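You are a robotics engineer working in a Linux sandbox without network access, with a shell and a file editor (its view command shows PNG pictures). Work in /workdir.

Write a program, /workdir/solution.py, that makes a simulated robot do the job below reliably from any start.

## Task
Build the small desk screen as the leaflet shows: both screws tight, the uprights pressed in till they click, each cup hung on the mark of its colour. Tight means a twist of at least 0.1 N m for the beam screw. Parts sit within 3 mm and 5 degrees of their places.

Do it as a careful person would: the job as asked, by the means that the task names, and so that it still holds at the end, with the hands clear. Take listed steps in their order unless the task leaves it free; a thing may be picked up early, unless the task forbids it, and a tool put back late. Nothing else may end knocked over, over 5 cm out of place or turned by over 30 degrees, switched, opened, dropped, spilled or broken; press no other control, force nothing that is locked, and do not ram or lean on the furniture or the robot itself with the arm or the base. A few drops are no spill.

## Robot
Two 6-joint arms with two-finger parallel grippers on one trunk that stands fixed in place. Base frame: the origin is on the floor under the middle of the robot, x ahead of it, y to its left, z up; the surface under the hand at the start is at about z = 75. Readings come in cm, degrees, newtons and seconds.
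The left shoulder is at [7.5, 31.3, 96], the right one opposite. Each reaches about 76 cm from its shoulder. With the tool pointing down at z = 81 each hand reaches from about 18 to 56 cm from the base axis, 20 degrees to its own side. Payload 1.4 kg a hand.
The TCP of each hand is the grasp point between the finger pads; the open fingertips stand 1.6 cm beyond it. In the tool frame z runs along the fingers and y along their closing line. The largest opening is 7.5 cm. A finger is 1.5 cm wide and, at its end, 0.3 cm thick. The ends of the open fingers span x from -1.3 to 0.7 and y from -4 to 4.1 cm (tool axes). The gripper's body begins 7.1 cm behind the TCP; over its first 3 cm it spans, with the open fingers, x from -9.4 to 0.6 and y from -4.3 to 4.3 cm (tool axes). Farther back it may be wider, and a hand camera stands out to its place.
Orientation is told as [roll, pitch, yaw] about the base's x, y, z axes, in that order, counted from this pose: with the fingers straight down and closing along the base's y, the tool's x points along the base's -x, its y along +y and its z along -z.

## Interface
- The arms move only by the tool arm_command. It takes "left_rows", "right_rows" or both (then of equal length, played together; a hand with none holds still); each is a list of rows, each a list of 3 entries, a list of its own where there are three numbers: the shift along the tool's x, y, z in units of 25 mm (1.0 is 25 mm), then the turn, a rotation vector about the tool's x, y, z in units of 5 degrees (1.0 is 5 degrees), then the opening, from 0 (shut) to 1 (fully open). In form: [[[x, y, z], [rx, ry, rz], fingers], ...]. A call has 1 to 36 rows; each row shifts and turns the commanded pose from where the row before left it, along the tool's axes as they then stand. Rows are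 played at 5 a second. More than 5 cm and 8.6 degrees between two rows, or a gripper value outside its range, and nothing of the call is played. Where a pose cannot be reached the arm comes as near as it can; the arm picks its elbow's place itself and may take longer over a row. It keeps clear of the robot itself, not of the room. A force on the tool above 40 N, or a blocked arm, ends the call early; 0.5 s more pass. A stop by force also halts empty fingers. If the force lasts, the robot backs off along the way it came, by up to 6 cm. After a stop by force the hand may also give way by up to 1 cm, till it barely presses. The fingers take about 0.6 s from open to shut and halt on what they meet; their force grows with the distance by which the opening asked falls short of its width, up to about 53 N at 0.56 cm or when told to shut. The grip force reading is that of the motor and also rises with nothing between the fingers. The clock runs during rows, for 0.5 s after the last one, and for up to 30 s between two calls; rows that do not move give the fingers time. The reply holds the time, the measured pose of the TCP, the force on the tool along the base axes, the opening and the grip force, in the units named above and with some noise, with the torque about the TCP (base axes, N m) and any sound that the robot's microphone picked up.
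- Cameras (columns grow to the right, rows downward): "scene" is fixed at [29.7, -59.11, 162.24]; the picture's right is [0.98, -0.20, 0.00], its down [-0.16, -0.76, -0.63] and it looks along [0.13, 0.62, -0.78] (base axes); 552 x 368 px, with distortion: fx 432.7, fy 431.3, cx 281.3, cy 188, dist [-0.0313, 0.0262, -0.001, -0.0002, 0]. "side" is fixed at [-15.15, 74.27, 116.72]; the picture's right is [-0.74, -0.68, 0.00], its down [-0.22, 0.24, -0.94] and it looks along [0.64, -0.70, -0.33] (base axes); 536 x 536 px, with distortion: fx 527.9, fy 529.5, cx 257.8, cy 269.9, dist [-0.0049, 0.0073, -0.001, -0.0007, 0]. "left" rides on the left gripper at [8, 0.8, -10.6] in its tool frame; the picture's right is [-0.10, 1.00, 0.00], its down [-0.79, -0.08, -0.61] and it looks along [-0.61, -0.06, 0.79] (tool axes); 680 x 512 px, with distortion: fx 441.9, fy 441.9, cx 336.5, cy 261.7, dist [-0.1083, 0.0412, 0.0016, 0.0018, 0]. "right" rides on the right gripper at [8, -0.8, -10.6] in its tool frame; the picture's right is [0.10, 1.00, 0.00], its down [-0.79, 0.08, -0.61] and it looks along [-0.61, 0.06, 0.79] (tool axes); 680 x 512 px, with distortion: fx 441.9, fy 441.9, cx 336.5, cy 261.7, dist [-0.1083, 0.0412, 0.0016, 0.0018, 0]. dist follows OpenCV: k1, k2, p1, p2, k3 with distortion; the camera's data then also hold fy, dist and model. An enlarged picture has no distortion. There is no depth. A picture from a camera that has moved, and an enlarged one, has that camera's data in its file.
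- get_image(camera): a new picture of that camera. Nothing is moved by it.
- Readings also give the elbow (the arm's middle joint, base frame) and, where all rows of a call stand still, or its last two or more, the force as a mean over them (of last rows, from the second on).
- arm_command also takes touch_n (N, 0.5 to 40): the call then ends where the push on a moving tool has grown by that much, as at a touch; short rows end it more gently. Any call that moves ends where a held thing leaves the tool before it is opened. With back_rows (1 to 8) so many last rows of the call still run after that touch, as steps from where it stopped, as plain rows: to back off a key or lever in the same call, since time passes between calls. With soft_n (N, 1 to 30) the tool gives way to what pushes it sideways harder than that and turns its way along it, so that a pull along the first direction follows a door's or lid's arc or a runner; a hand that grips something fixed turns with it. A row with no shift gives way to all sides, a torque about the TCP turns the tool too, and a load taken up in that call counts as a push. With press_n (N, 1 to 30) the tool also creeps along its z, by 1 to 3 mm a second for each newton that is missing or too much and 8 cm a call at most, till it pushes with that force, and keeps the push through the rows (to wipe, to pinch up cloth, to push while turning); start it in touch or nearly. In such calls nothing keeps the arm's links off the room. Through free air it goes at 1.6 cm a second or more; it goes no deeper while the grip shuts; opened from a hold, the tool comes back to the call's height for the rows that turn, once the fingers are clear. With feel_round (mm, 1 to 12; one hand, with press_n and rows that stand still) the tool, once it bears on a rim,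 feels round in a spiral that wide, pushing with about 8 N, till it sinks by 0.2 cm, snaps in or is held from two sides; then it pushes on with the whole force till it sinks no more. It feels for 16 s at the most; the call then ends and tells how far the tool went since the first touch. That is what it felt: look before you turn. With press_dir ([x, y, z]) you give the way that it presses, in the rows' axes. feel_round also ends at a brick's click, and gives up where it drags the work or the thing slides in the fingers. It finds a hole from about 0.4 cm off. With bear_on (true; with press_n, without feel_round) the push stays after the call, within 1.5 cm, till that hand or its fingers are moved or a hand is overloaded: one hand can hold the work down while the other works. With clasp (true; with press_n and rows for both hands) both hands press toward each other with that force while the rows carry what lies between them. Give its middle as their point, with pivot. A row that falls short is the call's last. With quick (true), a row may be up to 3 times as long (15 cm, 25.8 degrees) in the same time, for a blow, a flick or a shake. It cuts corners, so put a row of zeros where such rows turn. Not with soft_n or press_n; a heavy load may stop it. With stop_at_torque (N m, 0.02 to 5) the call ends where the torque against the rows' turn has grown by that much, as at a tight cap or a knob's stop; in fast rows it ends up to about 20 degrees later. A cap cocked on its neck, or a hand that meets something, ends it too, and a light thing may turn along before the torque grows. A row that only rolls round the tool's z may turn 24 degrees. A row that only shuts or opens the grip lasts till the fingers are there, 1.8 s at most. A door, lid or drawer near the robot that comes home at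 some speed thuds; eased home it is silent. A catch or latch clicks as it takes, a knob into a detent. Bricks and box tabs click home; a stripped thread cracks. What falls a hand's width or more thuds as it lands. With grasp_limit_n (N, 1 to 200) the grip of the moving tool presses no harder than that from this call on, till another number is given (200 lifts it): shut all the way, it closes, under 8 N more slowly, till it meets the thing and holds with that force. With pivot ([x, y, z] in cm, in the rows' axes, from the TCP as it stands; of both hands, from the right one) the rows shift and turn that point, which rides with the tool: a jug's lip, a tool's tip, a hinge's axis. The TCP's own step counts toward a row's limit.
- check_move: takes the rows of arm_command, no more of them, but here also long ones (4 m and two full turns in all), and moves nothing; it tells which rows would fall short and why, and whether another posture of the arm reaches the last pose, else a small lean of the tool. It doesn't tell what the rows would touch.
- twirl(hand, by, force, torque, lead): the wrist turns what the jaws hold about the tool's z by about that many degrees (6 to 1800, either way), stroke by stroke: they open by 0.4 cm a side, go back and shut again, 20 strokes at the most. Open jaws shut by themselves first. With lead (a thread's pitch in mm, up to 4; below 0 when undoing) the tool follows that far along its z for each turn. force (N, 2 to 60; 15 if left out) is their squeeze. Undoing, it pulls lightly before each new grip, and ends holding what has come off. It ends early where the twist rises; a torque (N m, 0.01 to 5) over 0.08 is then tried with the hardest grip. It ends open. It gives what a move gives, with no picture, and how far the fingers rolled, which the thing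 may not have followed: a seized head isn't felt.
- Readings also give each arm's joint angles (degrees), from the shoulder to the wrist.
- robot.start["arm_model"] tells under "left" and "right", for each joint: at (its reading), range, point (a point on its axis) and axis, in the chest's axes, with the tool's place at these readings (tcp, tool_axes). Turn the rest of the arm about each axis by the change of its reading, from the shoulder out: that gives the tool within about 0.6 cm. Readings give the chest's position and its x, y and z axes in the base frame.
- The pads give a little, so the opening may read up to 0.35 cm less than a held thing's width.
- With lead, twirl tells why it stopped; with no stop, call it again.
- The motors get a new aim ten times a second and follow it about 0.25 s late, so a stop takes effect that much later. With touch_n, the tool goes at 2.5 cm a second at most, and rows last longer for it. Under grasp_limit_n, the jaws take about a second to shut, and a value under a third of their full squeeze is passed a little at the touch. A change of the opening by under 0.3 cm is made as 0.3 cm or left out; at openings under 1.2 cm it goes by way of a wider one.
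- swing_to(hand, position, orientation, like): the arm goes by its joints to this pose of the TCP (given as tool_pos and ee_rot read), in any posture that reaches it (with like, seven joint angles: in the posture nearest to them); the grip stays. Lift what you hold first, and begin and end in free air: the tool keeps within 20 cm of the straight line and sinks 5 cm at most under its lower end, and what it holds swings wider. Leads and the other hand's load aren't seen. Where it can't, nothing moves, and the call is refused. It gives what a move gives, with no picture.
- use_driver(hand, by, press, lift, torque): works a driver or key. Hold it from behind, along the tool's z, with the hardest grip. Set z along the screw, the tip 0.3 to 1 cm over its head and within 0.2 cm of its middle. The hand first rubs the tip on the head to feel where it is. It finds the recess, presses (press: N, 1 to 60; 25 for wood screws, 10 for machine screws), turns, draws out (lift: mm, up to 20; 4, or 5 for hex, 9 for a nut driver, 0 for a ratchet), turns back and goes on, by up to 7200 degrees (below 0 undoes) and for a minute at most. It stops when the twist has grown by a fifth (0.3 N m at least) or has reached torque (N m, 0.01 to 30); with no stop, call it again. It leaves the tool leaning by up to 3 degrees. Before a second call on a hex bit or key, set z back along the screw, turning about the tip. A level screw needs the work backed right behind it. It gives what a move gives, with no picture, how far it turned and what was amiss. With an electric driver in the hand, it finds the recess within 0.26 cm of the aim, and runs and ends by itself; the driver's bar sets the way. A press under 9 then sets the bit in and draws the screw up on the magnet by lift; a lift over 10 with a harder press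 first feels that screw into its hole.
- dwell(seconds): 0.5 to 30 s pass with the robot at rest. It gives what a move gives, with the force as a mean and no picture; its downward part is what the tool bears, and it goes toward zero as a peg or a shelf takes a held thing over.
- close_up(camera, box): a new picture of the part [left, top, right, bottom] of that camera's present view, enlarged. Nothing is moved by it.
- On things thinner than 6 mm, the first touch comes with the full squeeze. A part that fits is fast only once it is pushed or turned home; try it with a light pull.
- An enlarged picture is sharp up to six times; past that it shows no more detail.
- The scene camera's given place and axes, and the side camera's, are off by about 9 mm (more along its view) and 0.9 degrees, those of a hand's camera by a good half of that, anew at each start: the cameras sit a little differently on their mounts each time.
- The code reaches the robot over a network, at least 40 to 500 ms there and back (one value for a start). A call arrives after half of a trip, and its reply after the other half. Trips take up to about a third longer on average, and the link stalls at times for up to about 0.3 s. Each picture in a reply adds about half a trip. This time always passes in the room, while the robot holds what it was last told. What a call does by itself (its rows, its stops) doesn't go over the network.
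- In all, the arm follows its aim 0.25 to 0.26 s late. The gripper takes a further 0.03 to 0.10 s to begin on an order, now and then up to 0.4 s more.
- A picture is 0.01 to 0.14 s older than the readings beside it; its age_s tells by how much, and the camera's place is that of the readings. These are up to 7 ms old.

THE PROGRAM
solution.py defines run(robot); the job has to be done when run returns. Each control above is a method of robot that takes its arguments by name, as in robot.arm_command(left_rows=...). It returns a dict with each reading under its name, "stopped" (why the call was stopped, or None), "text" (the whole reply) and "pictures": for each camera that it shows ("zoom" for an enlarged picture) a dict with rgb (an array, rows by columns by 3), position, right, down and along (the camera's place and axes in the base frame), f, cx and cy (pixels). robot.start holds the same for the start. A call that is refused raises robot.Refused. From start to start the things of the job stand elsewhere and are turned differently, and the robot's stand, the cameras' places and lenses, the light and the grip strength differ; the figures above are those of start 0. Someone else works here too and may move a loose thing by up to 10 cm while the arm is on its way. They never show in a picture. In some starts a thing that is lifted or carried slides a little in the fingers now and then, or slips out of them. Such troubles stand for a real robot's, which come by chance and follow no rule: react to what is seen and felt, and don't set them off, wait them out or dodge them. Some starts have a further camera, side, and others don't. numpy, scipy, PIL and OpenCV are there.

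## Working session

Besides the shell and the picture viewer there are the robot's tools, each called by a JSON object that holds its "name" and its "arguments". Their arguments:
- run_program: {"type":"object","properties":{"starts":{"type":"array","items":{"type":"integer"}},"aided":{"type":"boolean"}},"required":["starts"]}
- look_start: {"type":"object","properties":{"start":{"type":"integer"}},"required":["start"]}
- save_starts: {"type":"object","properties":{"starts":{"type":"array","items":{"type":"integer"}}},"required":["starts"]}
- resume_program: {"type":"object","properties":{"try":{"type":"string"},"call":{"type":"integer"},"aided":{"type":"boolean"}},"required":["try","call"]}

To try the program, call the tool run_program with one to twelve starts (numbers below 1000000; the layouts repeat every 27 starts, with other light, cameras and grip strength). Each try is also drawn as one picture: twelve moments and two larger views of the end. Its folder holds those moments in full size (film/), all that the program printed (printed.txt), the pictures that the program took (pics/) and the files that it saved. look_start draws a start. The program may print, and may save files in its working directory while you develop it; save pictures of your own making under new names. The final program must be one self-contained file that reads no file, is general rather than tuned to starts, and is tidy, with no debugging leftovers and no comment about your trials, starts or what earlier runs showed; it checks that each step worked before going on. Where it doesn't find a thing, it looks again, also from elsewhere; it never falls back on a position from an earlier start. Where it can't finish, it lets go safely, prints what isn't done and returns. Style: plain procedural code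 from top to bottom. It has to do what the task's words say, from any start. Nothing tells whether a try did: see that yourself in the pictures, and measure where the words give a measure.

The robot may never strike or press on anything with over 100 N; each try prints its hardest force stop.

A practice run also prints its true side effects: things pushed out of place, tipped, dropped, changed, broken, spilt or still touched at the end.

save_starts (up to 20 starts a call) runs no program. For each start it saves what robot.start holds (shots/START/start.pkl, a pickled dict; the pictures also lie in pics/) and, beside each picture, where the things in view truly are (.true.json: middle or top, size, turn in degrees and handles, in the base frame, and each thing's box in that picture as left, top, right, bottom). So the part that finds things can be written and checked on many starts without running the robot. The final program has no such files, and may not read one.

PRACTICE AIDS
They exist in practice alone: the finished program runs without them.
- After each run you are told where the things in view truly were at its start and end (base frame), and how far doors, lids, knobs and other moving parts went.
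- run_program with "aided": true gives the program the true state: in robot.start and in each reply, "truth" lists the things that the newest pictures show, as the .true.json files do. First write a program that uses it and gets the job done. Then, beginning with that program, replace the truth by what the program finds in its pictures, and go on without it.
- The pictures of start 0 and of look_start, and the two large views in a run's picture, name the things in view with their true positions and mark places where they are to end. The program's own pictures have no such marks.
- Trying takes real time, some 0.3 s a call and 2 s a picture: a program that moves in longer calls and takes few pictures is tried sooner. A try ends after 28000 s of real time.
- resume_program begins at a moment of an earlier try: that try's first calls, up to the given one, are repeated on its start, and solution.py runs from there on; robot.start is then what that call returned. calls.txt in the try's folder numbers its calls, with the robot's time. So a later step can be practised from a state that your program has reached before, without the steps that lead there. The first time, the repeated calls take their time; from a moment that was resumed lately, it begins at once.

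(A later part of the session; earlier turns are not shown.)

```bash
cd /workdir/dev; cat find.py look.py survey.py
```

```text
from belief import *
# ---------------------------------------------------------------- finding and following things in pictures
# A colour is told against the table's: log red over green, log blue over green, log brightness,
# then how far its hue and its brightness may stray.

COLOURS = {"grey": (-0.16, 0.20, 0.12, 0.07, 0.35), "white": (-0.15, 0.23, 0.58, 0.07, 0.3), "dark": (-0.17, 0.27, -0.55, 0.08, 0.6),
           "teal": (-0.69, 0.24, 0, 0.2, 0.7), "brown": (0.13, 0.08, -0.13, 0.06, 0.5), "beige": (-0.09, 0.11, 0.44, 0.06, 0.3),
           "wood": (0.11, -0.11, 0.14, 0.07, 0.4), "blue": (-0.72, 0.77, 0.1, 0.3, 1), "yellow": (0.08, -1.1, 0.2, 0.5, 1),
           "red": (0.9, 0.14, 0.2, 0.35, 1), "slate": (-0.17, 0.25, -0.35, 0.09, 0.9)}
TABLE_TOP = np.array([[17, -55], [82, 68]])
FURNITURE = {"table": box((19, -90, 60), (100, 90, TABLE)), "shelf": box((-40, -70, 60), (14.5, 70, 90.5)),
             "trunk": box((-40, -15, 60), (9, 15, 150)), "leaflet": box((67, -40, TABLE), (95, 11, 108))}
GLIMPSES = {}
FIT_FLOOR = np.diag(np.repeat([0.008, 0.03], 3) ** 2)


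def solids_in_view(hand, skip=None):
    """Everything that may hide something, in the axes of this hand's camera."""
    solids = [solid for other in HANDS for solid in body_solids(arm_frames(other), ARM[other]["width"], other != hand)]
    for name in PLACE:
        if name != skip:
            T = where(name)
            solids += [(T,) + solid for solid in SHAPES[name]["solids"]]
    to_camera = inverse(camera_pose(hand))
    return [(to_camera @ solid[0],) + solid[1:] for solid in solids]


def rays_through(view, pixels):
    lens = np.array([[view["f"][0], 0, view["centre"][0]], [0, view["f"][1], view["centre"][1]], [0, 0, 1]])
    flat = cv2.undistortPoints(np.asarray(pixels, float)[:, None, :], lens, view["dist"])[:, 0]
    return np.c_[flat, np.ones(len(flat))]


def points_at_height(camera, rays, height):
    rays = rays @ camera[:3, :3].T
    return camera[:3, 3] + rays * ((height - camera[2, 3]) / np.minimum(rays[:, 2], -0.05))[:, None]


def on_table(points):
    return ((points[..., :2] > TABLE_TOP[0]) & (points[..., :2] < TABLE_TOP[1])).all(-1)


def bare_pixels(hand, view):
    """A mask, at a quarter of the size, of where no known thing stands before the table, and one of the table itself."""
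    rows, columns = np.mgrid[2:view["size"][1]:4, 2:view["size"][0]:4]
    camera = camera_pose(hand)
    points = points_at_height(camera, rays_through(view, np.c_[columns.ravel(), rows.ravel()]), TABLE)
    furniture = [(inverse(camera),) + FURNITURE[key] for key in ("shelf", "leaflet")]
    bare = ~hidden(apply(inverse(camera), points), solids_in_view(hand) + furniture)
    return bare.reshape(rows.shape), (bare & on_table(points)).reshape(rows.shape)


def colour_shades(hand, view):
    """The picture's colours against the table's, at a quarter of the size."""
    level = np.log(cv2.blur(view["smooth"], (3, 3))[2::4, 2::4] + 3)
    shades = np.dstack([level[..., 0] - level[..., 1], level[..., 2] - level[..., 1], level.max(2)])
    table = bare_pixels(hand, view)[1]
    return shades - np.median(shades[table] if table.sum() > 200 else shades.reshape(-1, 3), axis=0)


def colour_match(shades, colour):
    red, blue, bright, hue_room, bright_room = COLOURS[colour]
    miss = (((shades - (red, blue, bright)) / (hue_room, hue_room, bright_room)) ** 2).sum(-1)
    return 1 / (1 + (miss / 2) ** 2)


def quarter_lookup(image, at):
    u, v = np.moveaxis(np.clip(at / 4, 0, np.array(image.shape[1::-1]) - 1).astype(int), -1, 0)
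    return image[v, u]


def pose_scores(view, bare, matches, outline, rows, poses, width):
    """How well edges and colours bear out each of many poses, given in the camera's axes."""
    R, p = poses[:, :3, :3].transpose(0, 2, 1), poses[:, None, :3, 3]
    sight = unit(-p @ poses[:, :3, :3] - rows[:, :3])
    round_side = ~rows[:, 6:9].any(1)
    facing = round_side | (np.maximum((sight * rows[:, 6:9]).sum(-1), (sight * rows[:, 9:12]).sum(-1)) > 0.04)
    out = np.where(round_side[:, None], unit(np.cross(rows[:, 3:6], sight)), unit(rows[:, 6:9] + rows[:, 9:12]))
    points, tangent = (rows[:, :3] + rows[:, 12:13] * out) @ R + p, rows[:, 3:6] @ R
    at = project(view, points)
    along = tangent[..., :2] * points[..., 2:] - points[..., :2] * tangent[..., 2:]
    near = 1 / (1 + (edge_misses(view, at, along[..., ::-1] * [-1, 1]) / width) ** 2)
    shown = ((at > 0) & (at < view["size"])).all(-1) & quarter_lookup(bare, at)
    weight = facing * abs(rows[:, 13])
    edge_score = (np.where(shown, near, 0.35) * weight).sum(1) / weight.sum(1)
    colour_score = 0
    for colour, spots, share in outline["patches"]:
        at = project(view, spots @ R + p)
        shown = ((at > 0) & (at < view["size"])).all(-1) & quarter_lookup(bare, at)
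        colour_score += share * np.where(shown, quarter_lookup(matches[colour], at), 0.3).mean(1)
    return edge_score * colour_score / sum(share for _, _, share in outline["patches"])


def likely_places(hand, view, shades, bare, name, rest):
    """The best few places for a thing that lies as the pose rest says, but anywhere and turned any way."""
    outline, camera = SHAPES[name], camera_pose(hand)
    matches = {colour: colour_match(shades, colour) * bare for colour, _, _ in outline["patches"]}
    colour, spots, _ = outline["patches"][0]
    pixels = np.argwhere(matches[colour] > 0.5)[:, ::-1] * 4 + 2
    if len(pixels) < 6:
        return []
    spots = apply(rest, spots[RANDOM.integers(len(spots), size=3000)])
    hits = points_at_height(camera, rays_through(view, pixels[RANDOM.integers(len(pixels), size=3000)]), spots[:, 2])
    yaws = RANDOM.uniform(-180, 180, 3000)
    guesses = np.c_[(hits - (flat_poses(np.c_[0 * hits[:, :2], yaws])[:, :3, :3] @ spots[..., None])[..., 0])[:, :2], yaws]
    guesses = guesses[on_table(guesses)]
    if len(guesses) < 30:
        return []
    rows = outline["edges"][RANDOM.permutation(len(outline["edges"]))[:110]]
    length = np.ptp(apply(rest, rows[:, :3])[:, :2], axis=0).max()
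    scores = pose_scores(view, bare, matches, outline, rows[:50], inverse(camera) @ flat_poses(guesses) @ rest, 10)
    guesses = guesses[np.argsort(-scores)[:24]]
    for stride, width in ((2, 8), (1.5, 6), (1, 5), (0.6, 4), (0.4, 3), (0.2, 3)):
        steps = RANDOM.normal(size=(24, 30, 3)) * RANDOM.uniform(0.1, 1, (24, 30, 3)) * stride * [max(1, length / 12), 1, 120 / length]
        steps[:, 0] = 0
        steps[..., :2] = steps[..., :2] @ flat_poses(guesses)[:, :2, :2].transpose(0, 2, 1)
        tries = guesses[:, None, :] + steps
        scores = pose_scores(view, bare, matches, outline, rows, inverse(camera) @ flat_poses(tries.reshape(-1, 3)) @ rest, width)
        scores = scores.reshape(24, 30)
        guesses, scores = tries[np.arange(24), scores.argmax(1)], scores.max(1)
    best = []
    for k in np.argsort(-scores):
        distinct = all(np.hypot(*(guesses[k] - other)[:2]) > 1.5 or abs(wrap(guesses[k][2] - other[2], outline["period"] or 1)) > 20 for other in best)
        if scores[k] > max(0.2, 0.7 * scores.max()) and distinct:
            best.append(guesses[k])
    trace("   likely", name, scores.max(), best[:3])  #dbg
    return [flat_poses(guess) @ rest for guess in best[:3]]


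def camera_rates(hand, name):
    rates = error_rates(hand)
    rates[:, SLOT[hand, "mount"]] = carry_over(camera_pose(hand))
    return carry_over(inverse(where(name))) @ (error_rates(name) - rates)


def fit_outline(views, outline, expected, rates, solids, cover=None):
    """Fit an outline to the pictures near where the filter expects it, without changing the filter."""
    cover = rates @ COVER @ rates.T + FIT_FLOOR if cover is None else cover
    T = search_pose(views[0], outline, expected, cover, solids, RANDOM)
    T, matrix, vector, share, count = refine_pose(views, outline, T, expected, cover, solids)
    soften = np.linalg.inv(np.eye(6) + matrix @ FIT_FLOOR)
    move = gap(expected, T)
    return {"rates": rates, "matrix": soften @ matrix, "vector": soften @ (vector + matrix @ move), "pose": T,
            "share": share, "count": count, "surprise": move @ np.linalg.solve(cover, move)}


def fit_thing(hand, views, name, cover=None):
    expected = inverse(camera_pose(hand)) @ where(name)
    return fit_outline(views, SHAPES[name], expected, camera_rates(hand, name), solids_in_view(hand, name), cover)


def colour_fit(hand, view, shades, name, T):
    """For a thing at T (in the camera's axes): how well its worst patch has its colour, and whether all are in plain sight."""
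    solids, matches, plain = solids_in_view(hand, name), [], True
    for colour, spots, _ in SHAPES[name]["patches"]:
        points = apply(T, spots)
        shown = in_picture(view, points, 8) & ~hidden(points, solids)
        plain &= shown.mean() > 0.7 and unit(points.mean(0)) @ camera_pose(hand)[2, :3] < -0.5
        if shown.mean() > 0.3:
            matches.append(colour_match(quarter_lookup(shades, project(view, points[shown])), colour).mean())
    return min(matches, default=1.0), plain


def follow(hand, views, name, least=0.5):
    """Correct the filter by what the pictures show of a thing; tells the share of its outline that was there."""
    fit = fit_thing(hand, views, name)
    good = fit["count"] >= 12 and fit["share"] >= least and fit["surprise"] < 40
    trace("   follow", hand, name, fit["count"], fit["share"], fit["surprise"], gap(inverse(camera_pose(hand)) @ where(name), fit["pose"]), "" if good else "REJECT") if fit["count"] else 0  #dbg
    if good:
        learn(fit["rates"], fit["matrix"], fit["vector"])
    return fit["share"] if good else 0.0


def follow_fingers(hand, view):
    """The fingers in a hand's own picture tell how its camera sits on the mount."""
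    expected, rates = inverse(ARM[hand]["mount"]), np.zeros((6, len(COVER)))
    rates[:, SLOT[hand, "mount"]] = -carry_over(ARM[hand]["mount"])
    fit = fit_outline([view], finger_outline(hand, ARM[hand]["width"]), expected, rates, [])
    trace("   fingers", hand, fit["count"], fit["share"], fit["surprise"], gap(camera_mount(hand), inverse(fit["pose"])))  #dbg
    if fit["share"] > 0.5:
        soften = np.linalg.inv(np.eye(6) + 25 * fit["matrix"] @ FIT_FLOOR)
        learn(rates, soften @ fit["matrix"], soften @ fit["vector"])


def discover(hand, view, shades, name, rests):
    """Search a picture for a thing whose place is not known, and believe in it if outline and colours fit.

    A thing that fits but is not all in plain sight is only noted among the glimpses.
    """
    bare, best = bare_pixels(hand, view)[0], (0.55, None, None, False)
    for place in [place for rest in rests for place in likely_places(hand, view, shades, bare, name, rest)]:
        believe(name, None, place, np.zeros(6))
        loosen_flat(name, 2.5, 5)
        rates, sight = camera_rates(hand, name), unit((inverse(place) @ camera_pose(hand))[:3, 3])
        across = np.zeros((6, 6))
        across[:3, :3] = (np.eye(3) - np.outer(sight, sight)) / 0.7 ** 2
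        fit = fit_thing(hand, [view], name, np.linalg.inv(np.linalg.inv(rates @ COVER @ rates.T + FIT_FLOOR) + across))
        colour, plain = colour_fit(hand, view, shades, name, fit["pose"])
        merit = fit["share"] * min(1, 0.5 + colour) * (fit["surprise"] < 25) * (fit["count"] >= 10)
        trace("   discover", name, place[:2, 3], yaw_of(place), fit["count"], "share", fit["share"], "colour", colour, plain, fit["surprise"], "merit", merit)  #dbg
        best = max(best, (merit, place, fit, plain and fit["count"] > 20), key=lambda entry: entry[0])
        forget(name)
    merit, place, fit, plain = best
    if plain and merit > 0.7:
        believe(name, None, place, np.zeros(6))
        loosen_flat(name, 2.5, 5)
        learn(fit["rates"], fit["matrix"], fit["vector"])
    elif fit:
        GLIMPSES.setdefault(name, []).append((merit * fit["count"] ** 0.3, place))
from plan import *
# ---------------------------------------------------------------- looking


def take_view(robot, hand):
    for arm in HANDS:
        loosen((arm, "slack"), np.full(6, 0.025))
    return make_view(robot.get_image(camera=hand)["pictures"][hand])


def take_close_views(robot, hand, view, spots):
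    """Enlarged pictures round spots, each a point of the room and a radius."""
    views = []
    for point, radius in spots:
        point = apply(inverse(camera_pose(hand)), [point])
        half = np.clip(radius * view["f"][0] / max(point[0, 2], 1), 45, 200) * view["size"] / view["size"][1]
        if in_picture(view, point)[0] and half[1] < 200:
            middle = np.clip(project(view, point)[0], half, view["size"] - half)
            corners = np.r_[middle - half, middle + half].round().astype(int).tolist()
            views.append(make_view(robot.close_up(camera=hand, box=corners)["pictures"]["zoom"]))
    return views


def look(robot, hand, names, spots=()):
    """Take pictures with one hand and follow these things in them; tells the share of each that was seen."""
    view = take_view(robot, hand)
    views = [view] + take_close_views(robot, hand, view, spots)
    shares = {name: follow(hand, views, name) for name in names if name in PLACE}
    show(hand, views)  #dbg
    return shares


def viewpoint(hand, points, distances, steepness, others=None, across=None, skip=(), margin=3.5):
    """Joint readings from which the hand's camera sees the points well, or None.

    The camera looks down at about the given steepness, across a given direction if one is given,
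    and the arm keeps clear of the other one at each of the readings others.
    """
    count, middle = 6000, np.mean(points, 0)
    azimuth, rise = RANDOM.uniform(-np.pi, np.pi, count), np.radians(np.clip(RANDOM.normal(steepness, 15, count), 8, 88))
    sight = np.c_[np.cos(azimuth) * np.cos(rise), np.sin(azimuth) * np.cos(rise), -np.sin(rise)]
    distance = RANDOM.uniform(*distances, count)
    right = unit(np.cross(sight, Z))
    cameras = np.zeros((count, 4, 4)) + np.eye(4)
    aside = Rotation.from_euler("zyx", RANDOM.normal((0, 0, -17), (30, 14, 6), (count, 3)), degrees=True).as_matrix()
    cameras[:, :3, :3] = np.stack([right, np.cross(sight, right), sight], -1) @ aside
    cameras[:, :3, 3] = middle - sight * distance[:, None]
    reads, room = reading_for(hand, cameras @ inverse(ARM[hand]["mount"]))
    local = (np.array(points) - cameras[:, None, :3, 3]) @ cameras[:, :3, :3]
    u, v = abs(local[..., 0]) / np.maximum(local[..., 2], 1), local[..., 1] / np.maximum(local[..., 2], 1)
    framed = ((u < 0.7) & (abs(v) < 0.54) & ((v < -0.16) | (u > 0.22 + 0.8 * v + ARM[hand]["width"] / 26))).mean(1)
    merit = 3 * framed - distance / 30 - abs(np.degrees(rise) - steepness) / 50
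    merit -= (joint_distance(reads, ARM[hand]["read"]) + joint_distance(reads, HOME)) / 150
    if across is not None:
        merit += abs(np.cross(unit(sight * [1, 1, 0]), unit(across * [1, 1, 0]))[:, 2])
    order = [k for k in np.argsort(-merit) if room[k] > 5][:250]
    if not order:
        return None
    clear = clearance(hand, reads[order], ARM[hand]["width"], surroundings(hand), load_points(hand), others) > margin
    other = OTHER[hand]
    solids = body_solids(arm_frames(other, None if others is None else others[0]), ARM[other]["width"], True)
    solids += [(where(name),) + solid for name in PLACE if name not in skip for solid in SHAPES[name]["solids"]]
    order = np.array(order)[clear][:30]
    for k in order:
        merit[k] -= 3 * hidden(local[k], [(inverse(cameras[k]) @ solid[0],) + solid[1:] for solid in solids]).mean()
    trace("  viewpoint", hand, middle, clear.sum(), *([] if not len(order) else [cameras[max(order, key=merit.__getitem__)][:3, 3], merit[order].max(), framed[max(order, key=merit.__getitem__)]]))  #dbg
    return reads[max(order, key=merit.__getitem__)] if len(order) else None
from look import *
# ---------------------------------------------------------------- looking for things

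REST_HEIGHT = {"foot": 0, "beam": 0, "rail": 0, "pen": 0, "note": 0, "clip": 0, "teal slat": 0.6, "beige slat": 0.6, "brown slat": 0.6,
               "spacer 1": 0, "spacer 2": 0, "full block": 0}
ZONES = [("left", 58, 5), ("right", 38, -14), ("left", 60, 33), ("right", 52, -20), ("left", 35, 30)]


def resting_ways(name):
    return [shift(z=TABLE + REST_HEIGHT[name])]


def search_from(robot, hand, points, distances, wanted, across=None):
    """Look at these points of the table, follow the known things there and search for the wanted ones."""
    goal = viewpoint(hand, points, distances, 55, across=across, margin=2.2)
    if goal is None or not travel(robot, hand, goal):
        return
    view = take_view(robot, hand)
    for name in list(PLACE):
        follow(hand, [view], name, 0.65)
    shades = colour_shades(hand, view)
    for name in wanted:
        if name not in PLACE:
            discover(hand, view, shades, name, resting_ways(name))
    show(hand, [view])  #dbg


def zone_points(x, y, depth=9, width=21):
    return [(x + a * depth, y + b * width, TABLE + 2) for a, b in product((-1, 0, 1), repeat=2)]


def nearer_hand(point):
    hand = "left" if point[1] > 0 else "right"
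    return OTHER[hand] if held_by(hand) else hand


def seek(robot, wanted, zones):
    """Search the zones of the table for things, with a closer look at whatever was only glimpsed."""
    for number, (hand, x, y) in enumerate(3 * zones):
        if all(name in PLACE for name in wanted):
            break
        search_from(robot, hand, zone_points(x, y), (32, 60), wanted, None if number < len(zones) else RANDOM.normal(size=3))
        for name in wanted * ((number + 1) % len(zones) == 0):
            for _, place in sorted(GLIMPSES.pop(name, []), key=lambda glimpse: -glimpse[0])[:2]:
                if name not in PLACE:
                    points = apply(place, 1.15 * outer_points(name))
                    search_from(robot, nearer_hand(place[:3, 3]), points[RANDOM.integers(len(points), size=24)], (25, 55), wanted)
    return all(name in PLACE for name in wanted)


def unpack_block():
    """Tell the block and the fittings in it apart."""
    believe("block", "full block", np.eye(4), np.zeros(6))
    attach("block", None)
    forget("full block")
    for name, offset in FITTINGS.items():
        believe(name, "block", shift(*offset), [0.05, 0.05, 0.03, 1, 1, 2 * (name in UPRIGHTS)])


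def survey(robot):
    """Find all the parts, keeping above whatever may stand on the table."""
    FIXTURES["unseen"] = (np.eye(4), [box((24, -55, TABLE), (80, 60, 93))])
    for hand in HANDS:
        set_grip(robot, hand, 5)
        follow_fingers(hand, take_view(robot, hand))
        set_grip(robot, hand, 0.5)
    found = seek(robot, list(REST_HEIGHT), ZONES)
    if found:
        unpack_block()
        FIXTURES["rest"] = (where("brown slat"), REST)
        del FIXTURES["unseen"]
    return found
```

```bash
cd /workdir/dev; cat plan.py grasp.py handle.py
```

```text
from move import *
# ---------------------------------------------------------------- keeping clear

FIXTURES = {}
HOME = np.array([0, 0, 105, 65, 0, 0])


def outer_points(name):
    """Points on a thing's edges, about a centimetre apart."""
    points = SHAPES[name]["edges"][:, :3]
    return points[np.unique((points / 1.2).round(), axis=0, return_index=True)[1]]


def thing_distance(points, T, solids):
    """Distance of each point from a group of solids; far points get their distance from the box round it."""
    local = apply(inverse(T), points)
    low, high = np.min([solid[0] for solid in solids], 0), np.max([solid[1] for solid in solids], 0)
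    distance = solid_distance(local, low, high, ())
    near = distance < 4
    distance[near] = np.min([solid_distance(local[near], *solid) for solid in solids], 0)
    return distance


def sphere_distance(points, centres, radii):
    flat = points.reshape(-1, 3)
    squares = (flat * flat).sum(1)[:, None] - 2 * flat @ centres.T + (centres * centres).sum(1)
    return (np.sqrt(np.maximum(squares, 0)) - radii).min(1).reshape(points.shape[:-1])


def surroundings(hand, skip=()):
    """What a hand has to keep clear of, as (pose, solids)."""
    groups = [(np.eye(4), [solid]) for key, solid in FURNITURE.items() if key not in skip]
    groups += [group for key, group in FIXTURES.items() if key not in skip]
    return groups + [(where(name), SHAPES[name]["solids"]) for name in PLACE if CARRIER[name] != hand and name not in skip]


def clearance(hand, reads, width, groups, load=None, others=None):
    """For each set of readings, how near the arm and its load (points in the tool's axes) come to anything."""
    frames = arm_frames(hand, reads)
    points, radii = body_spheres(frames, width)
    nearest = np.full(len(reads), 99.0)
    if load is not None:
        load = load @ frames[6][:, :3, :3].transpose(0, 2, 1) + frames[6][:, None, :3, 3]
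        nearest = (np.linalg.norm(load[:, ::3, None] - points[:, None, -11:], axis=-1) - radii[-11:]).min((1, 2))
        points, radii = np.concatenate([points, load], 1), np.r_[radii, np.zeros(load.shape[1])]
    other = OTHER[hand]
    for read in [ARM[other]["read"]] if others is None else others:
        centres, sizes = body_spheres(arm_frames(other, read), ARM[other]["width"])
        nearest = np.minimum(nearest, (sphere_distance(points, centres[::2], sizes[::2] + 1) - radii).min(1))
    for T, solids in groups:
        nearest = np.minimum(nearest, (thing_distance(points, T, solids) - radii).min(1))
    return nearest


def load_points(hand):
    name = held_by(hand)
    return apply(PLACE[name], outer_points(name)) if name else None


def joint_distance(a, b):
    return np.linalg.norm((a - b) * [0.8, 0.7, 0.6, 0.45, 0.45, 0.45], axis=-1)


def find_way(hand, goal, margin):
    """Corners of a path in joint space that keeps a margin from everything, save near its two ends."""
    start, groups, load = ARM[hand]["read"], surroundings(hand), load_points(hand)
    width = max(ARM[hand]["width"], ARM[hand]["grip"])
    ends = clearance(hand, np.array([start, goal]), width, groups, load) - 0.2

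    def free(reads):
        needed = np.minimum(ends[0] + 0.12 * joint_distance(reads, start), ends[1] + 0.12 * joint_distance(reads, goal))
        return clearance(hand, reads, width, groups, load) >= np.minimum(needed, margin)

    def passable(a, b):
        reads = np.linspace(a, b, 3 + int(joint_distance(a, b) / 1.5))
        return free(reads[2::4]).all() and free(reads).all()

    if passable(start, goal):
        return [start, goal]
    for spread in (12, 25, 40):
        along = np.clip(RANDOM.uniform(-0.3, 1.3, (250, 1)), 0, 1)
        nodes = start + along * (goal - start) + RANDOM.normal(size=(250, 6)) * RANDOM.uniform(0.3, 1, (250, 1)) * spread
        nodes = np.clip(nodes, LOWEST + [4, 4, 25, 4, 4, 4], HIGHEST - 4)
        nodes = np.vstack([start, goal, nodes[free(nodes)][:80]])
        cost, passed = joint_distance(nodes[:, None], nodes[None]) + 3, set()
        for _ in range(120):
            lengths, before = dijkstra(cost, indices=0, return_predecessors=True)
            if np.isinf(lengths[1]):
                break
            way = [1]
            while way[0]:
                way.insert(0, before[way[0]])
            for a, b in zip(way, way[1:]):
                if (a, b) not in passed and not passable(nodes[a], nodes[b]):
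                    cost[a, b] = cost[b, a] = np.inf
                    break
                passed.add((a, b))
            else:
                return nodes[way]
    return None


def travel(robot, hand, goal):
    """Go through free air to these joint readings; tells whether the arm got there."""
    if ARM[hand]["lost"]:
        take_aim(robot, hand)
    corners = next((way for way in (find_way(hand, goal, margin) for margin in (2.5, 1.4)) if way is not None), None)
    trace("  travel", hand, goal, "corners", None if corners is None else len(corners))  #dbg
    if corners is None:
        return False
    reads = []
    for a, b in zip(corners, corners[1:]):
        part = np.linspace(0, 1, 4 + int(joint_distance(a, b) / (2.2 if held_by(hand) else 3.2)))[1:, None]
        reads += list(a + (b - a) * (part - 0.8 * np.sin(2 * np.pi * part) / (2 * np.pi)))
    arrived = not track(robot, hand, reads)["stopped"]
    take_aim(robot, hand)
    return arrived
from survey import *
# ---------------------------------------------------------------- choosing how to hold a part


def grasp_pose(point, heading, lean):
    """The tool at a point of a part, closing across the heading and leaning so that the fingers point along it."""
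    return shift(*point) @ spin(Z, heading) @ spin(Y, -lean) @ pose(DOWN)


def tip_depth(lean):
    """How far the lowest corner of the fingers lies below the TCP."""
    return 1.65 * np.cos(np.radians(lean)) + 0.72 * abs(np.sin(np.radians(lean)))


def grasps_of(name):
    """Ways to hold a part, each as the tool's pose on it, the width between the fingers and how much it is disliked."""
    kind, ways = kind_of(name), []
    if kind == "foot":
        for heading, lean in product(range(0, 360, 10), range(0, 51, 5)):
            ways.append((grasp_pose((STUD, 0, tip_depth(lean) + 1.3), heading, lean) @ shift(0.3), 1.2, lean / 20))
    if kind == "spacer":
        for heading, lean, back in product(range(0, 360, 10), range(0, 56, 5), (0, 0.6)):
            point = turn(Z, heading) @ (-back - 0.8 * np.sin(np.radians(lean)), 0, tip_depth(lean) + 0.4 + lean / 60)
            ways.append((grasp_pose(point, heading, lean), 5.2, lean / 12 + 4 * back))
    if kind == "screw":
        for heading, lean in product(range(0, 360, 10), (0, 8, 16)):
            point = turn(Z, heading) @ (-1.5 * np.sin(np.radians(lean)), 0, 1.65 * np.cos(np.radians(lean)) - 0.1)
            ways.append((grasp_pose(point, heading, lean), 1.1, lean / 3))
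    if kind == "upright":
        for heading, lean, height in product((0, 180), range(-50, 71, 10), (7, 9, 11, 13)):
            ways.append((grasp_pose((0, 0, height), heading, lean), 2.05, abs(lean) / 20 + height / 5))
    if kind in ("beam", "rail", "slat"):
        width, spare, far = {"beam": (4.0, 0.35, 2), "rail": (2.2, 0.25, 6), "slat": (1.2, 0.8, 6)}[kind]
        for heading, lean, along in product((0, 180), range(-30, 41, 5), range(-far, far + 1, 2)):
            ways.append((grasp_pose((along, 0, tip_depth(lean) + spare), heading, lean), width, abs(lean) / 15 + 3 * abs(along) / far))
    if kind == "cup":
        half, length, top = CUPS[name]
        for heading, lean, depth in product((0, 180), range(-50, 51, 10), (0.3, 1.3)):
            ways.append((grasp_pose((0, -HOOK / 2, top - 0.4 - depth), heading + 90, lean), 2 * half, abs(lean) / 20))
            ways.append((grasp_pose((0, 0.14 - length, top - 0.4 - depth), heading, lean), 0.28, 1 + abs(lean) / 20))
    return np.array([way[0] for way in ways]), np.array([way[1] for way in ways]), np.array([way[2] for way in ways])


def likenesses(name):
    """The turns of a part that leave it looking the same."""
    period = SHAPES[name]["period"] or 10
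    return np.array([spin(Z, angle) for angle in range(0, 360, period)])


def opening_for(width):
    return min(OPEN, width + 1.4 + width / 12)


def tool_merit(hand, tools, width, groups, rise):
    """How good each of many tool poses is: room for the joints there and higher up, and distance from things."""
    reads, room = reading_for(hand, tools)
    room = np.minimum(room, reading_for(hand, shift(z=rise) @ tools)[1] + 2)
    merit = np.minimum(room, 16) / 2 - 4 * np.maximum(5 - room, 0)
    for size in np.unique(width[room > 0]):
        these = (room > 0) & (width == size)
        clear = clearance(hand, reads[these], opening_for(size), groups, others=[])
        merit[these] += 20 * np.minimum(clear - 0.05, 0)
    return merit


def choose_grasp(hand, name, goals, rise, skip=()):
    """The best way to take a part that is to end at one of the goals: (merit, tool on the part, width, goal)."""
    tools, widths, dislike = grasps_of(name)
    groups = surroundings(hand, [name, *skip])
    first = tool_merit(hand, where(name) @ tools, widths, surroundings(hand, skip), 4)
    good = np.argsort(dislike - first)[:max(12, 600 // len(goals))]
    second = tool_merit(hand, (goals[:, None] @ tools[good]).reshape(-1, 4, 4), np.tile(widths[good], len(goals)), groups, rise)
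    second = second.reshape(len(goals), -1)
    merit = np.minimum(first[good], second) + 0.2 * (first[good] + second) - dislike[good]
    goal, way = np.unravel_index(merit.argmax(), merit.shape)
    trace("  grasp", hand, name, "merit", merit.max(), first[good[way]], second[goal, way], "at", tools[good[way]][:3, 3], "lean", tilt_of(tools[good[way]] @ pose(DOWN)), widths[good[way]])  #dbg
    return min(first[good[way]], second[goal, way]), tools[good[way]], widths[good[way]], goals[goal]


def way_out(hand, tool, width, groups):
    """A pose some way up and back from this one that is clear of things, with a clear line between the two."""
    ends = [shift(z=up) @ tool @ shift(z=-back) for up, back in product((0, 2, 4, 6, 8), (0, 2, 4, 6, 8)) if up + back > 3]
    ways = [straight_way(hand, tool, end, 8) for end in ends]
    clear = clearance(hand, np.vstack([reads for reads, _ in ways]), width, groups, others=[]).reshape(len(ends), 8)
    room = np.array([room.min() for _, room in ways])
    length = np.array([np.linalg.norm(gap(tool, end)[:3]) for end in ends])
    return ends[np.argmax(8 * np.minimum(clear.min(1), 0.3) + np.minimum(clear[:, -1], 2) + np.minimum(room, 6) / 2 - length / 8)]
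from grasp import *
# ---------------------------------------------------------------- taking and setting down

PINCH_ROOM = np.array([0.2, 0.12, 0.12, 2, 2, 2])


def neighbours(name, count=3):
    """The things nearest to this one, which steady the camera's pose in a picture of it."""
    others = sorted((other for other in PLACE if other != name), key=lambda other: np.linalg.norm(gap(where(name), where(other))[:3]))
    return others[:count]


def go_home(robot, hand):
    return travel(robot, hand, HOME + [35 * SIDE[hand], 0, 0, 0, 0, 0])


def tool_for(name, place):
    """The pose of the tool at which the part that it holds is at this place in the room."""
    return place @ inverse(PLACE[name])


def small_spot(name):
    return [(where(name)[:3, 3], 2.5)] if name in SCREWS else []


def is_there(robot, hand, name):
    """Look whether a part is still where it was, and learn its place more exactly."""
    view = take_view(robot, hand)
    views = [view] + take_close_views(robot, hand, view, small_spot(name))
    for other in neighbours(name):
        follow(hand, views, other, 0.65)
    share = follow(hand, views, name, 0.55)
    colour = colour_fit(hand, view, colour_shades(hand, view), name, inverse(camera_pose(hand)) @ where(name))[0]
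    show(hand, views)  #dbg
    trace("  is there", name, share, colour)  #dbg
    return share > 0


def reach_for(robot, hand, name, tool, width):
    """Bring the open fingers round a part; tells whether it was there to be taken."""
    opening = opening_for(width)
    above = way_out(hand, where(name) @ tool, opening, surroundings(hand))
    ARM[hand]["grip"] = opening
    if not travel(robot, hand, reading_for(hand, above)[0]) or not is_there(robot, hand, name):
        return False
    glide(robot, hand, where(name) @ tool @ nudge(gap(where(name) @ tool, above) * 0.3))
    if not is_there(robot, hand, name):
        return False
    glide(robot, hand, shift(z=0.15) @ where(name) @ tool, 0.5)
    settle(robot, hand, where(name) @ tool, np.eye(4), PINCH_ROOM * (0.4 if name in SCREWS else 1))
    return True


def let_go(robot, hand, name, carrier):
    """Open the fingers and draw the hand away."""
    relax(robot, hand)
    if CARRIER[name] == hand:
        attach(name, carrier)
    set_grip(robot, hand, opening_for(ARM[hand]["width"]))
    glide(robot, hand, way_out(hand, where(hand), ARM[hand]["width"], surroundings(hand)), 0.6)


def take(robot, hand, name, goals, rise):
    """Pick a part up in a way that suits one of the goals; gives that goal, or None."""
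    merit, tool, width, goal = choose_grasp(hand, name, goals, rise)
    if not reach_for(robot, hand, name, tool, width):
        return None
    set_grip(robot, hand, 0)
    trace("  gripped", name, ARM[hand]["width"], width, gap(where(name) @ tool, where(hand)))  #dbg
    attach(name, hand)
    loosen(name, [0.12, 0.12, 0.08, 1.5, 1.5, 1.5])
    glide(robot, hand, shift(z=1.5) @ where(hand), 0.4)
    glide(robot, hand, shift(z=2.5) @ where(hand), 0.6)
    look(robot, hand, [name], small_spot(name))
    trace("  in hand", name, gap(inverse(tool), PLACE[name]), ARM[hand]["width"])  #dbg
    return goal


def set_down(robot, hand, name, place):
    """Carry a part to a place on the table and leave it there."""
    if not travel(robot, hand, reading_for(hand, tool_for(name, shift(z=3) @ place))[0]):
        return False
    look(robot, hand, [name])
    glide(robot, hand, tool_for(name, shift(z=-0.3) @ place), 0.4)
    let_go(robot, hand, name, None)
    loosen(name, [0.3, 0.3, 0.3, 2, 2, 2])
    suppose(name, None, place, [9, 9, 0.01, 0.02, 0.02, 90])
    return is_there(robot, hand, name)
```

```bash
cd /workdir/dev; cat haul.py mate.py screw.py
```

```text
from handle import *
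# ---------------------------------------------------------------- bringing the foot within reach
# Pulled by one stud, the foot trails like a cart whose axle lies TRAIL behind that stud.

TRAIL = 18.0
SITE, SITE_ROOM = np.array([39.5, 1.0, -145.0]), np.array([2.5, 3.0, 14.0])
IN_THE_WAY = ["beam", "rail"] + list(CUPS)


def trailing_places(foot, tracks):
    """The foot's places (x, y, yaw) as its stud follows each of the tracks."""
    axle, places = apply(foot, (STUD - TRAIL, 0, 0))[:2], []
    for stud in np.moveaxis(tracks, -2, 0):
        along = unit(stud - axle)
        axle = stud - TRAIL * along
        places.append(np.concatenate([stud - STUD * along, np.degrees(np.arctan2(along[..., 1:], along[..., :1]))], -1))
    return np.stack(places, -2)


def plan_haul(skip):
    """Places through which the foot can be pulled to the building site, clear of the things that stay."""
    foot = where("foot")
    start, part = stud_of(foot)[:2], np.linspace(0, 1, 25)[1:, None]
    ends = stud_of(flat_poses(SITE))[:2] + RANDOM.normal(size=(1500, 1, 2)) * 3.5
    bends = RANDOM.normal(size=(1500, 1, 2)) * np.linalg.norm(ends - start, axis=-1, keepdims=True) / 6
    places = trailing_places(foot, start + (ends - start) * part + 4 * part * (1 - part) * bends)
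    cost = (((places[:, -1] - SITE) / SITE_ROOM) ** 2).sum(1) + (bends[:, 0] ** 2).sum(1) / 20
    places, cost = places[np.argsort(cost)[:200]], np.sort(cost)[:200]
    rim = [(x, y, 0.5) for x in np.linspace(-17, 17, 12) for y in (-5, 5)] + [(x, y, 0.5) for x in (-19, 19) for y in (-2, 2)]
    poses = shift(z=TABLE) @ flat_poses(places[:, 1::2])
    points = np.array(rim) @ poses[..., :3, :3].swapaxes(-1, -2) + poses[..., None, :3, 3]
    nearest = np.min([thing_distance(points, *group).min(-1) for group in surroundings("right", skip + ["foot", "table", "leaflet"])], 0)
    cost += 3 * np.maximum(2.5 - nearest.min(1), 0) ** 2 + np.maximum(4 - nearest[:, -1], 0) ** 2
    cost += np.maximum(21 - points[:, -1, :24, 0].min(1), 0) ** 2
    trace("  haul plan", places[cost.argmin(), -1], cost.min(), nearest[cost.argmin()].min())  #dbg
    return shift(z=TABLE) @ flat_poses(places[cost.argmin()])


def swept_space(poses, tool):
    """Spheres that the foot and the hand on its stud pass through."""
    centres, radii = body_spheres(arm_frames("right", reading_for("right", poses @ tool)[0]), 2)
    plate = np.vstack([apply(T, [(x, y, 1) for x in range(-18, 19, 3) for y in (-3, 3)]) for T in poses])
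    low = centres[..., 2] - radii < TABLE + 12
    return np.vstack([plate, centres[low]]), np.r_[np.full(len(plate), 2.5), (radii + 0 * low)[low]]


def parking_places(name, swept):
    """Free places on the table for a part, nearest first."""
    here, points = where(name), outer_points(name)
    places = np.c_[RANDOM.uniform((23, -48), (56, -10), (2500, 2)), yaw_of(here) + RANDOM.normal(size=2500) * 10]
    poses = shift(z=TABLE) @ flat_poses(places)
    points = points[RANDOM.permutation(len(points))[:60]] @ poses[:, :3, :3].swapaxes(1, 2) + poses[:, None, :3, 3]
    nearest = np.min([thing_distance(points, *group).min(-1) for group in surroundings("right", [name, "table"])], 0)
    cost = np.hypot(*(places[:, :2] - here[:2, 3]).T * [[2], [1]]) / 10 + abs(wrap(places[:, 2] + 90, 180)) / 10
    cost += np.maximum(5 - nearest, 0) + 20 * np.maximum(2 - nearest, 0) + 5 * np.maximum(22 - points[..., 0].min(1), 0)
    cost += np.maximum(-52 - points[..., 1].min(1), 0) * (0.2 if name in ("beam", "rail") else 5)
    cost += 5 * np.maximum(3 - sphere_distance(points[:, ::2], swept[0][::5], swept[1][::5]).min(1), 0)
    trace("  parking", name, places[cost.argmin()], cost.min())  #dbg
    return poses[np.argsort(cost)[:3]]


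def clear_the_way(robot):
    """Set aside the parts that lie where the foot has to pass."""
    poses = np.vstack([where("foot")[None], plan_haul(IN_THE_WAY)])
    swept = swept_space(poses, choose_grasp("right", "foot", poses[-1:], 0, IN_THE_WAY)[1])
    for name in IN_THE_WAY:
        if sphere_distance(apply(where(name), outer_points(name)), *swept).min() < 1.2:
            goal = take(robot, "right", name, parking_places(name, swept), 3)
            if goal is None or not set_down(robot, "right", name, goal):
                return False
            checkpoint("parked_" + name)  #dbg
    return True


def stud_of(foot):
    return foot[..., :3, 3] + STUD * foot[..., :3, 0]


def trail_to(stud):
    """The foot's pose once its stud has been pulled straight to this point."""
    track = np.linspace(stud_of(where("foot")), stud, 5)[1:, :2]
    return shift(z=TABLE) @ flat_poses(trailing_places(where("foot"), track)[-1])


def drag_foot(robot, poses):
    """Pull the foot through these poses with the hand that grips its stud, pushing as hard as it takes."""
    tool, force = inverse(where("foot")) @ where("right"), 9.0
    for _ in range(10):
        stud = stud_of(where("foot"))
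        ahead = np.linalg.norm(stud_of(poses) - stud, axis=1)
        if ahead[-1] < 1 or ahead.argmin() == len(poses) - 1 or ARM["right"]["width"] < 0.8:
            break
        goal = trail_to(stud_of(poses[np.flatnonzero(ahead < max(3.5, ahead.min() + 1)).max()]))
        heading = unit(stud_of(goal) - stud)
        glide(robot, "right", goal @ tool, 0.7, force * heading)
        reached = stud_of(where("right") @ inverse(tool))
        force = min(force + 1.5 * (stud_of(goal) - reached) @ heading, 22)
        PLACE["foot"] = trail_to(reached)
        loosen_flat("foot", 0.8, 3)
        loosen(("right", "slack"), [0.2, 0.2, 0.2, 0.6, 0.6, 0.3])
        look(robot, "right", ["foot"])
        trace("  haul", where("foot")[:2, 3], yaw_of(where("foot")), "force", force, "slip", gap(where("foot") @ tool, where("right")), ARM["right"]["width"])  #dbg


def haul_foot(robot):
    """Pull the foot by its right stud, a stretch at a time, to where both hands can work on it."""
    for _ in range(7):
        poses = plan_haul([])
        lengths = np.linalg.norm(stud_of(poses) - stud_of(where("foot")), axis=1)
        if lengths[-1] < 2:
            return True
        poses = poses[lengths < 0.01 + lengths[-1] / np.ceil(lengths[-1] / 13)]
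        _, tool, width, _ = choose_grasp("right", "foot", shift(-5) @ poses[-1:], 0)
        if not reach_for(robot, "right", "foot", tool, width):
            return False
        set_grip(robot, "right", 0)
        drag_foot(robot, poses)
        let_go(robot, "right", "foot", None)
        loosen_flat("foot", 0.5, 2)
        is_there(robot, "right", "foot")
    return False
from haul import *
# ---------------------------------------------------------------- putting a part in its seat
# For each kind: how far above its seat it first meets what takes it, the places on it where it
# does so, and the miss allowed along and about its axes before it is lowered.

MATING = {"spacer": (4.0, [(0, 0, 0)], [0.05, 0.05, 0.12, 1.2, 1.2, 90]),
          "beam": (1.0, [(-STUD, 0, 0), (STUD, 0, 0)], [0.05, 0.05, 0.12, 1, 0.4, 0.25]),
          "screw": (2.0, [(0, 0, -2)], [0.04, 0.04, 0.1, 2, 2, 90]),
          "upright": (2.0, [(0, 0, -2)], [0.04, 0.04, 0.12, 0.8, 0.8, 1]),
          "slat": (0, [(-16.5, 0, 0), (16.5, 0, 0)], [0.06, 0.05, 0.15, 1, 0.4, 0.2]),
          "rail": (1.1, [(-POST, 0, 0), (POST, 0, 0)], [0.06, 0.06, 0.12, 1.5, 0.4, 0.25]),
          "cup": (1.75, [(0, 0, 0)], [0.15, 0.06, 0.15, 1, 1.5, 1])}


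def seat_of(name):
    """Where a part belongs in the room, going by the parts that take it."""
    kind = kind_of(name)
    if kind in ("slat", "rail"):
        left, right = (apply(where(upright), (0, 0, 14)) for upright in UPRIGHTS)
        along = unit(right - left)
        across = unit(np.cross(Z, along))
        return pose(np.c_[along, across, np.cross(along, across)], (left + right) / 2) @ inverse(SEATS["rail"]) @ SEATS[name]
    support = {"screw": "beam", "upright": "beam", "cup": "rail"}.get(kind)
    return where(support) @ inverse(SEATS[support]) @ SEATS[name] if support else where("foot") @ SEATS[name]


def entry_of(name):
    """How high above its seat a part first meets what takes it."""
    return SEATS["rail"][2, 3] - SEATS[name][2, 3] if name in SLATS else MATING[kind_of(name)][0]


def built():
    return ["foot"] + [name for name in SEATS if CARRIER.get(name) == "foot"]


def seat_miss(name):
    """How the part stands to its seat, in the seat's axes."""
    return gap(seat_of(name), where(name))


def post_watcher(robot, hand, name):
    """Bring the other hand's camera to where it sees the part meet its seat."""
    seat, entry = seat_of(name), entry_of(name)
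    tips = apply(shift(z=entry + 0.3) @ seat, MATING[kind_of(name)][1])
    points = [tip + offset for tip in tips for offset in 1.3 * np.array([X, -X, Y, -Y, 0 * Z])]
    others = reading_for(hand, np.array([tool_for(name, shift(z=up) @ seat) for up in (entry, entry + 3, 0)]))[0]
    span = np.linalg.norm(tips[0] - tips[-1])
    goal = viewpoint(OTHER[hand], points, (15 + span / 2, 30 + span), 20, others, camera_pose(hand)[:3, 2], [name], 2.5)
    return goal is not None and travel(robot, OTHER[hand], goal)


def watch(robot, hand, name, eyes):
    """Look closely at a part and at its seat."""
    tips = apply(where(name), MATING[kind_of(name)][1])
    loosen(name, [0.01, 0.01, 0.01, 0.1, 0.1, 0.1])
    for eye in eyes:
        shares = look(robot, eye, built() + [name], [(tip, 3.5 if name in SPACERS else 2.5) for tip in tips])
        trace("  watch", eye, name, shares[name], seat_miss(name), "sd", np.sqrt(np.diag(relative_rates(name, "foot") @ COVER @ relative_rates(name, "foot").T)))  #dbg


def tip_of(name):
    return shift(*np.mean(MATING[kind_of(name)][1], 0))


def shoulder_line(hand, name):
    """How far the part's tip moves for one degree of the shoulder."""
    return joint_rates(arm_frames(hand), shift(*(where(name) @ tip_of(name))[:3, 3]))[:3] @ SHOULDER


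def line_up(robot, hand, name, eyes, aside):
    """Hold a part just above its seat, where a turn of the shoulder alone will bring it in."""
    room, tip = MATING[kind_of(name)][2], tip_of(name)
    for attempt in range(5):
        line = shoulder_line(hand, name)
        goal = shift(*(aside + entry_of(name) * Z + 0.25 * line / line[2])) @ seat_of(name) @ tip
        if attempt and np.linalg.norm(gap(where(name) @ tip, goal) / room) < 1.6:
            return True
        settle(robot, hand, goal, PLACE[name] @ tip, room, 14)
        watch(robot, hand, name, eyes)
    return False


def dip(robot, hand, name, depth):
    """Lower the part by the shoulder alone, till it is this deep in or clearly bears on something."""
    for extra in (0.2, 0.6, 1.0, 1.5, 2.0):
        left = seat_miss(name)[2] - entry_of(name) + depth
        if left < 0.05:
            break
        rest, angle = rest_aim(hand, ARM[hand]["read"]), left / -shoulder_line(hand, name)[2]
        play(robot, hand, [rest + SHOULDER * (FRICTION + extra + angle / 2)] * 2 + [rest + SHOULDER * angle / 2])
        trace("   dip", extra, seat_miss(name))  #dbg


def fetch(robot, hand, name):
    """Take a part and hold it a little above its seat; tells which cameras see it there."""
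    seat = seat_of(name)
    goal = take(robot, hand, name, seat @ likenesses(name), entry_of(name) + 2)
    if goal is None:
        return None
    relabel(name, inverse(goal) @ seat)
    if not travel(robot, hand, reading_for(hand, tool_for(name, shift(z=entry_of(name) + 2) @ seat))[0]):
        return None
    eyes = [hand] + [OTHER[hand]] * post_watcher(robot, hand, name)
    watch(robot, hand, name, eyes)
    glide(robot, hand, tool_for(name, shift(z=entry_of(name) + 0.6) @ seat_of(name)), 0.4)
    return eyes


def enter(robot, hand, name, eyes):
    """Bring the tip of a part into its seat, trying a little to one side or another where it bears on the rim."""
    for attempt in range(8):
        aside = RANDOM.normal(size=3) * [1, 1, 0] * 0.06 * (attempt > 1)
        lined = line_up(robot, hand, name, eyes, aside)
        dip(robot, hand, name, 0.35)
        watch(robot, hand, name, eyes)
        trace("ENTER", name, attempt, lined, seat_miss(name))  #dbg
        if seat_miss(name)[2] < entry_of(name) - 0.15:
            return True
    return False


def lower(robot, hand, name, height, force):
    """Lower a part that has entered its seat till it is this high above it."""
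    for _ in range(4 + int(entry_of(name) / 1.2)):
        now = seat_miss(name)[2]
        if now < height + 0.1:
            break
        glide(robot, hand, tool_for(name, shift(z=max(now - 1.5, height - 0.1)) @ seat_of(name)), 0.3, -force * Z)
        trace("LOWER", seat_miss(name))  #dbg
from mate import *
# ---------------------------------------------------------------- turning a screw with the fingers
# The tool leans so that its fingertips are right under the wrist, which can then roll it round the screw by itself.

TIGHT = 0.115
LONG_STROKE, SHORT_STROKE = (60, 0, -60), (24, 8, -8, -24)
HEAD_GRASP = grasp_pose((0, 0, 0), 0, 11) @ shift(-0.25, 0, -1.65)


def wrist_stroke(hand, read, rolls):
    """Readings that follow on from read, with the wrist at each of the rolls and the fingertips in their place."""
    pivot, reads = inverse(HEAD_GRASP), []
    goal = (arm_frames(hand, read)[6] @ pivot)[:3, 3]
    for roll in rolls:
        read = np.r_[read[:5], roll]
        for _ in range(4):
            frames = arm_frames(hand, read)
            point = (frames[6] @ pivot)[:3, 3]
            read[3:5] += np.linalg.solve(joint_rates(frames, shift(*point))[:2, 3:5], (goal - point)[:2])
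        reads.append(read)
    return np.array(reads)


def stroke_start(hand, name, height, roll):
    """The tool's pose at which a stroke begins, with the fingertips this high above the beam."""
    head = seat_of(name)[:3, 3] + (height + 0.22) * Z
    out = head - BASE[hand]
    middle = reading_for(hand, flat_pose(*head[:2], np.degrees(np.arctan2(out[1], out[0])), head[2]) @ HEAD_GRASP)[0]
    return arm_frames(hand, wrist_stroke(hand, middle, [roll])[0])[6]


def roll_to(robot, hand, roll, push=0 * Z):
    read = ARM[hand]["read"]
    return track(robot, hand, wrist_stroke(hand, read, np.linspace(read[5], roll, 3 + int(abs(roll - read[5]) / 8))[1:]), push)


def head_height(robot, hand, name):
    """Look how far a screw still stands out of the beam."""
    loosen(name, [0, 0, 0.05, 0, 0, 0])
    look(robot, hand, built(), small_spot(name))
    return seat_miss(name)[2]


def turn_head(robot, hand, name, rolls):
    """Pinch the head and turn it from the first of the rolls to the last; gives the twist that is felt at each."""
    roll_to(robot, hand, rolls[0])
    take_aim(robot, hand)
    goal = stroke_start(hand, name, max(head_height(robot, hand, name) - 0.3, 0), rolls[0])
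    tip = inverse(goal) @ shift(*(goal @ inverse(HEAD_GRASP))[:3, 3])
    settle(robot, hand, goal @ tip, tip, [0.1, 0.12, 0.07, 3, 3, 10])
    set_grip(robot, hand, 0)
    twists = []
    for roll in rolls[1:]:
        if 0.75 < ARM[hand]["width"] < 1.2 and not ARM[hand]["lost"]:
            reply = roll_to(robot, hand, roll, -3.5 * Z)
            lever = (where(hand) - seat_of(name))[:3, 3] / 100
            twists.append(reply[hand + "_ft_torque"][2] + np.cross(lever, reply[hand + "_ft_force"])[2])
    PLACE[name] = PLACE[name] @ shift(z=-np.clip((rolls[0] - ARM[hand]["read"][5]) / 3600, 0, max(seat_miss(name)[2], 0)))
    trace("STROKE", "h", seat_miss(name)[2], screws_truth(), "w", ARM[hand]["width"], np.array(twists), "head", apply(inverse(where(hand)), seat_of(name)[:3, 3]))  #dbg
    relax(robot, hand)
    set_grip(robot, hand, 2.6)
    take_aim(robot, hand)
    return twists


def tighten(robot, hand, name):
    """Turn a screw down till its head is on the beam and, in two strokes, resists with more than the twist asked for."""
    ARM[hand]["grip"] = 2.6
    if not travel(robot, hand, reading_for(hand, stroke_start(hand, name, 2.5, LONG_STROKE[0]))[0]):
        return False
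    glide(robot, hand, stroke_start(hand, name, head_height(robot, hand, name), LONG_STROKE[0]), 0.4)
    running, excess, firm = [], [], 0
    for _ in range(30):
        near = max(excess, default=0) > TIGHT / 2 and seat_miss(name)[2] < 0.2
        twists = turn_head(robot, hand, name, SHORT_STROKE if near else LONG_STROKE)
        running += twists * (len(running) < 12)
        excess = [twist - np.median(running) for twist in twists]
        firm += near and len(excess) == 3 and np.mean(excess) > TIGHT
        if firm == 2:
            break
    glide(robot, hand, shift(z=3) @ where(hand), 0.6)
    return firm > 0
```

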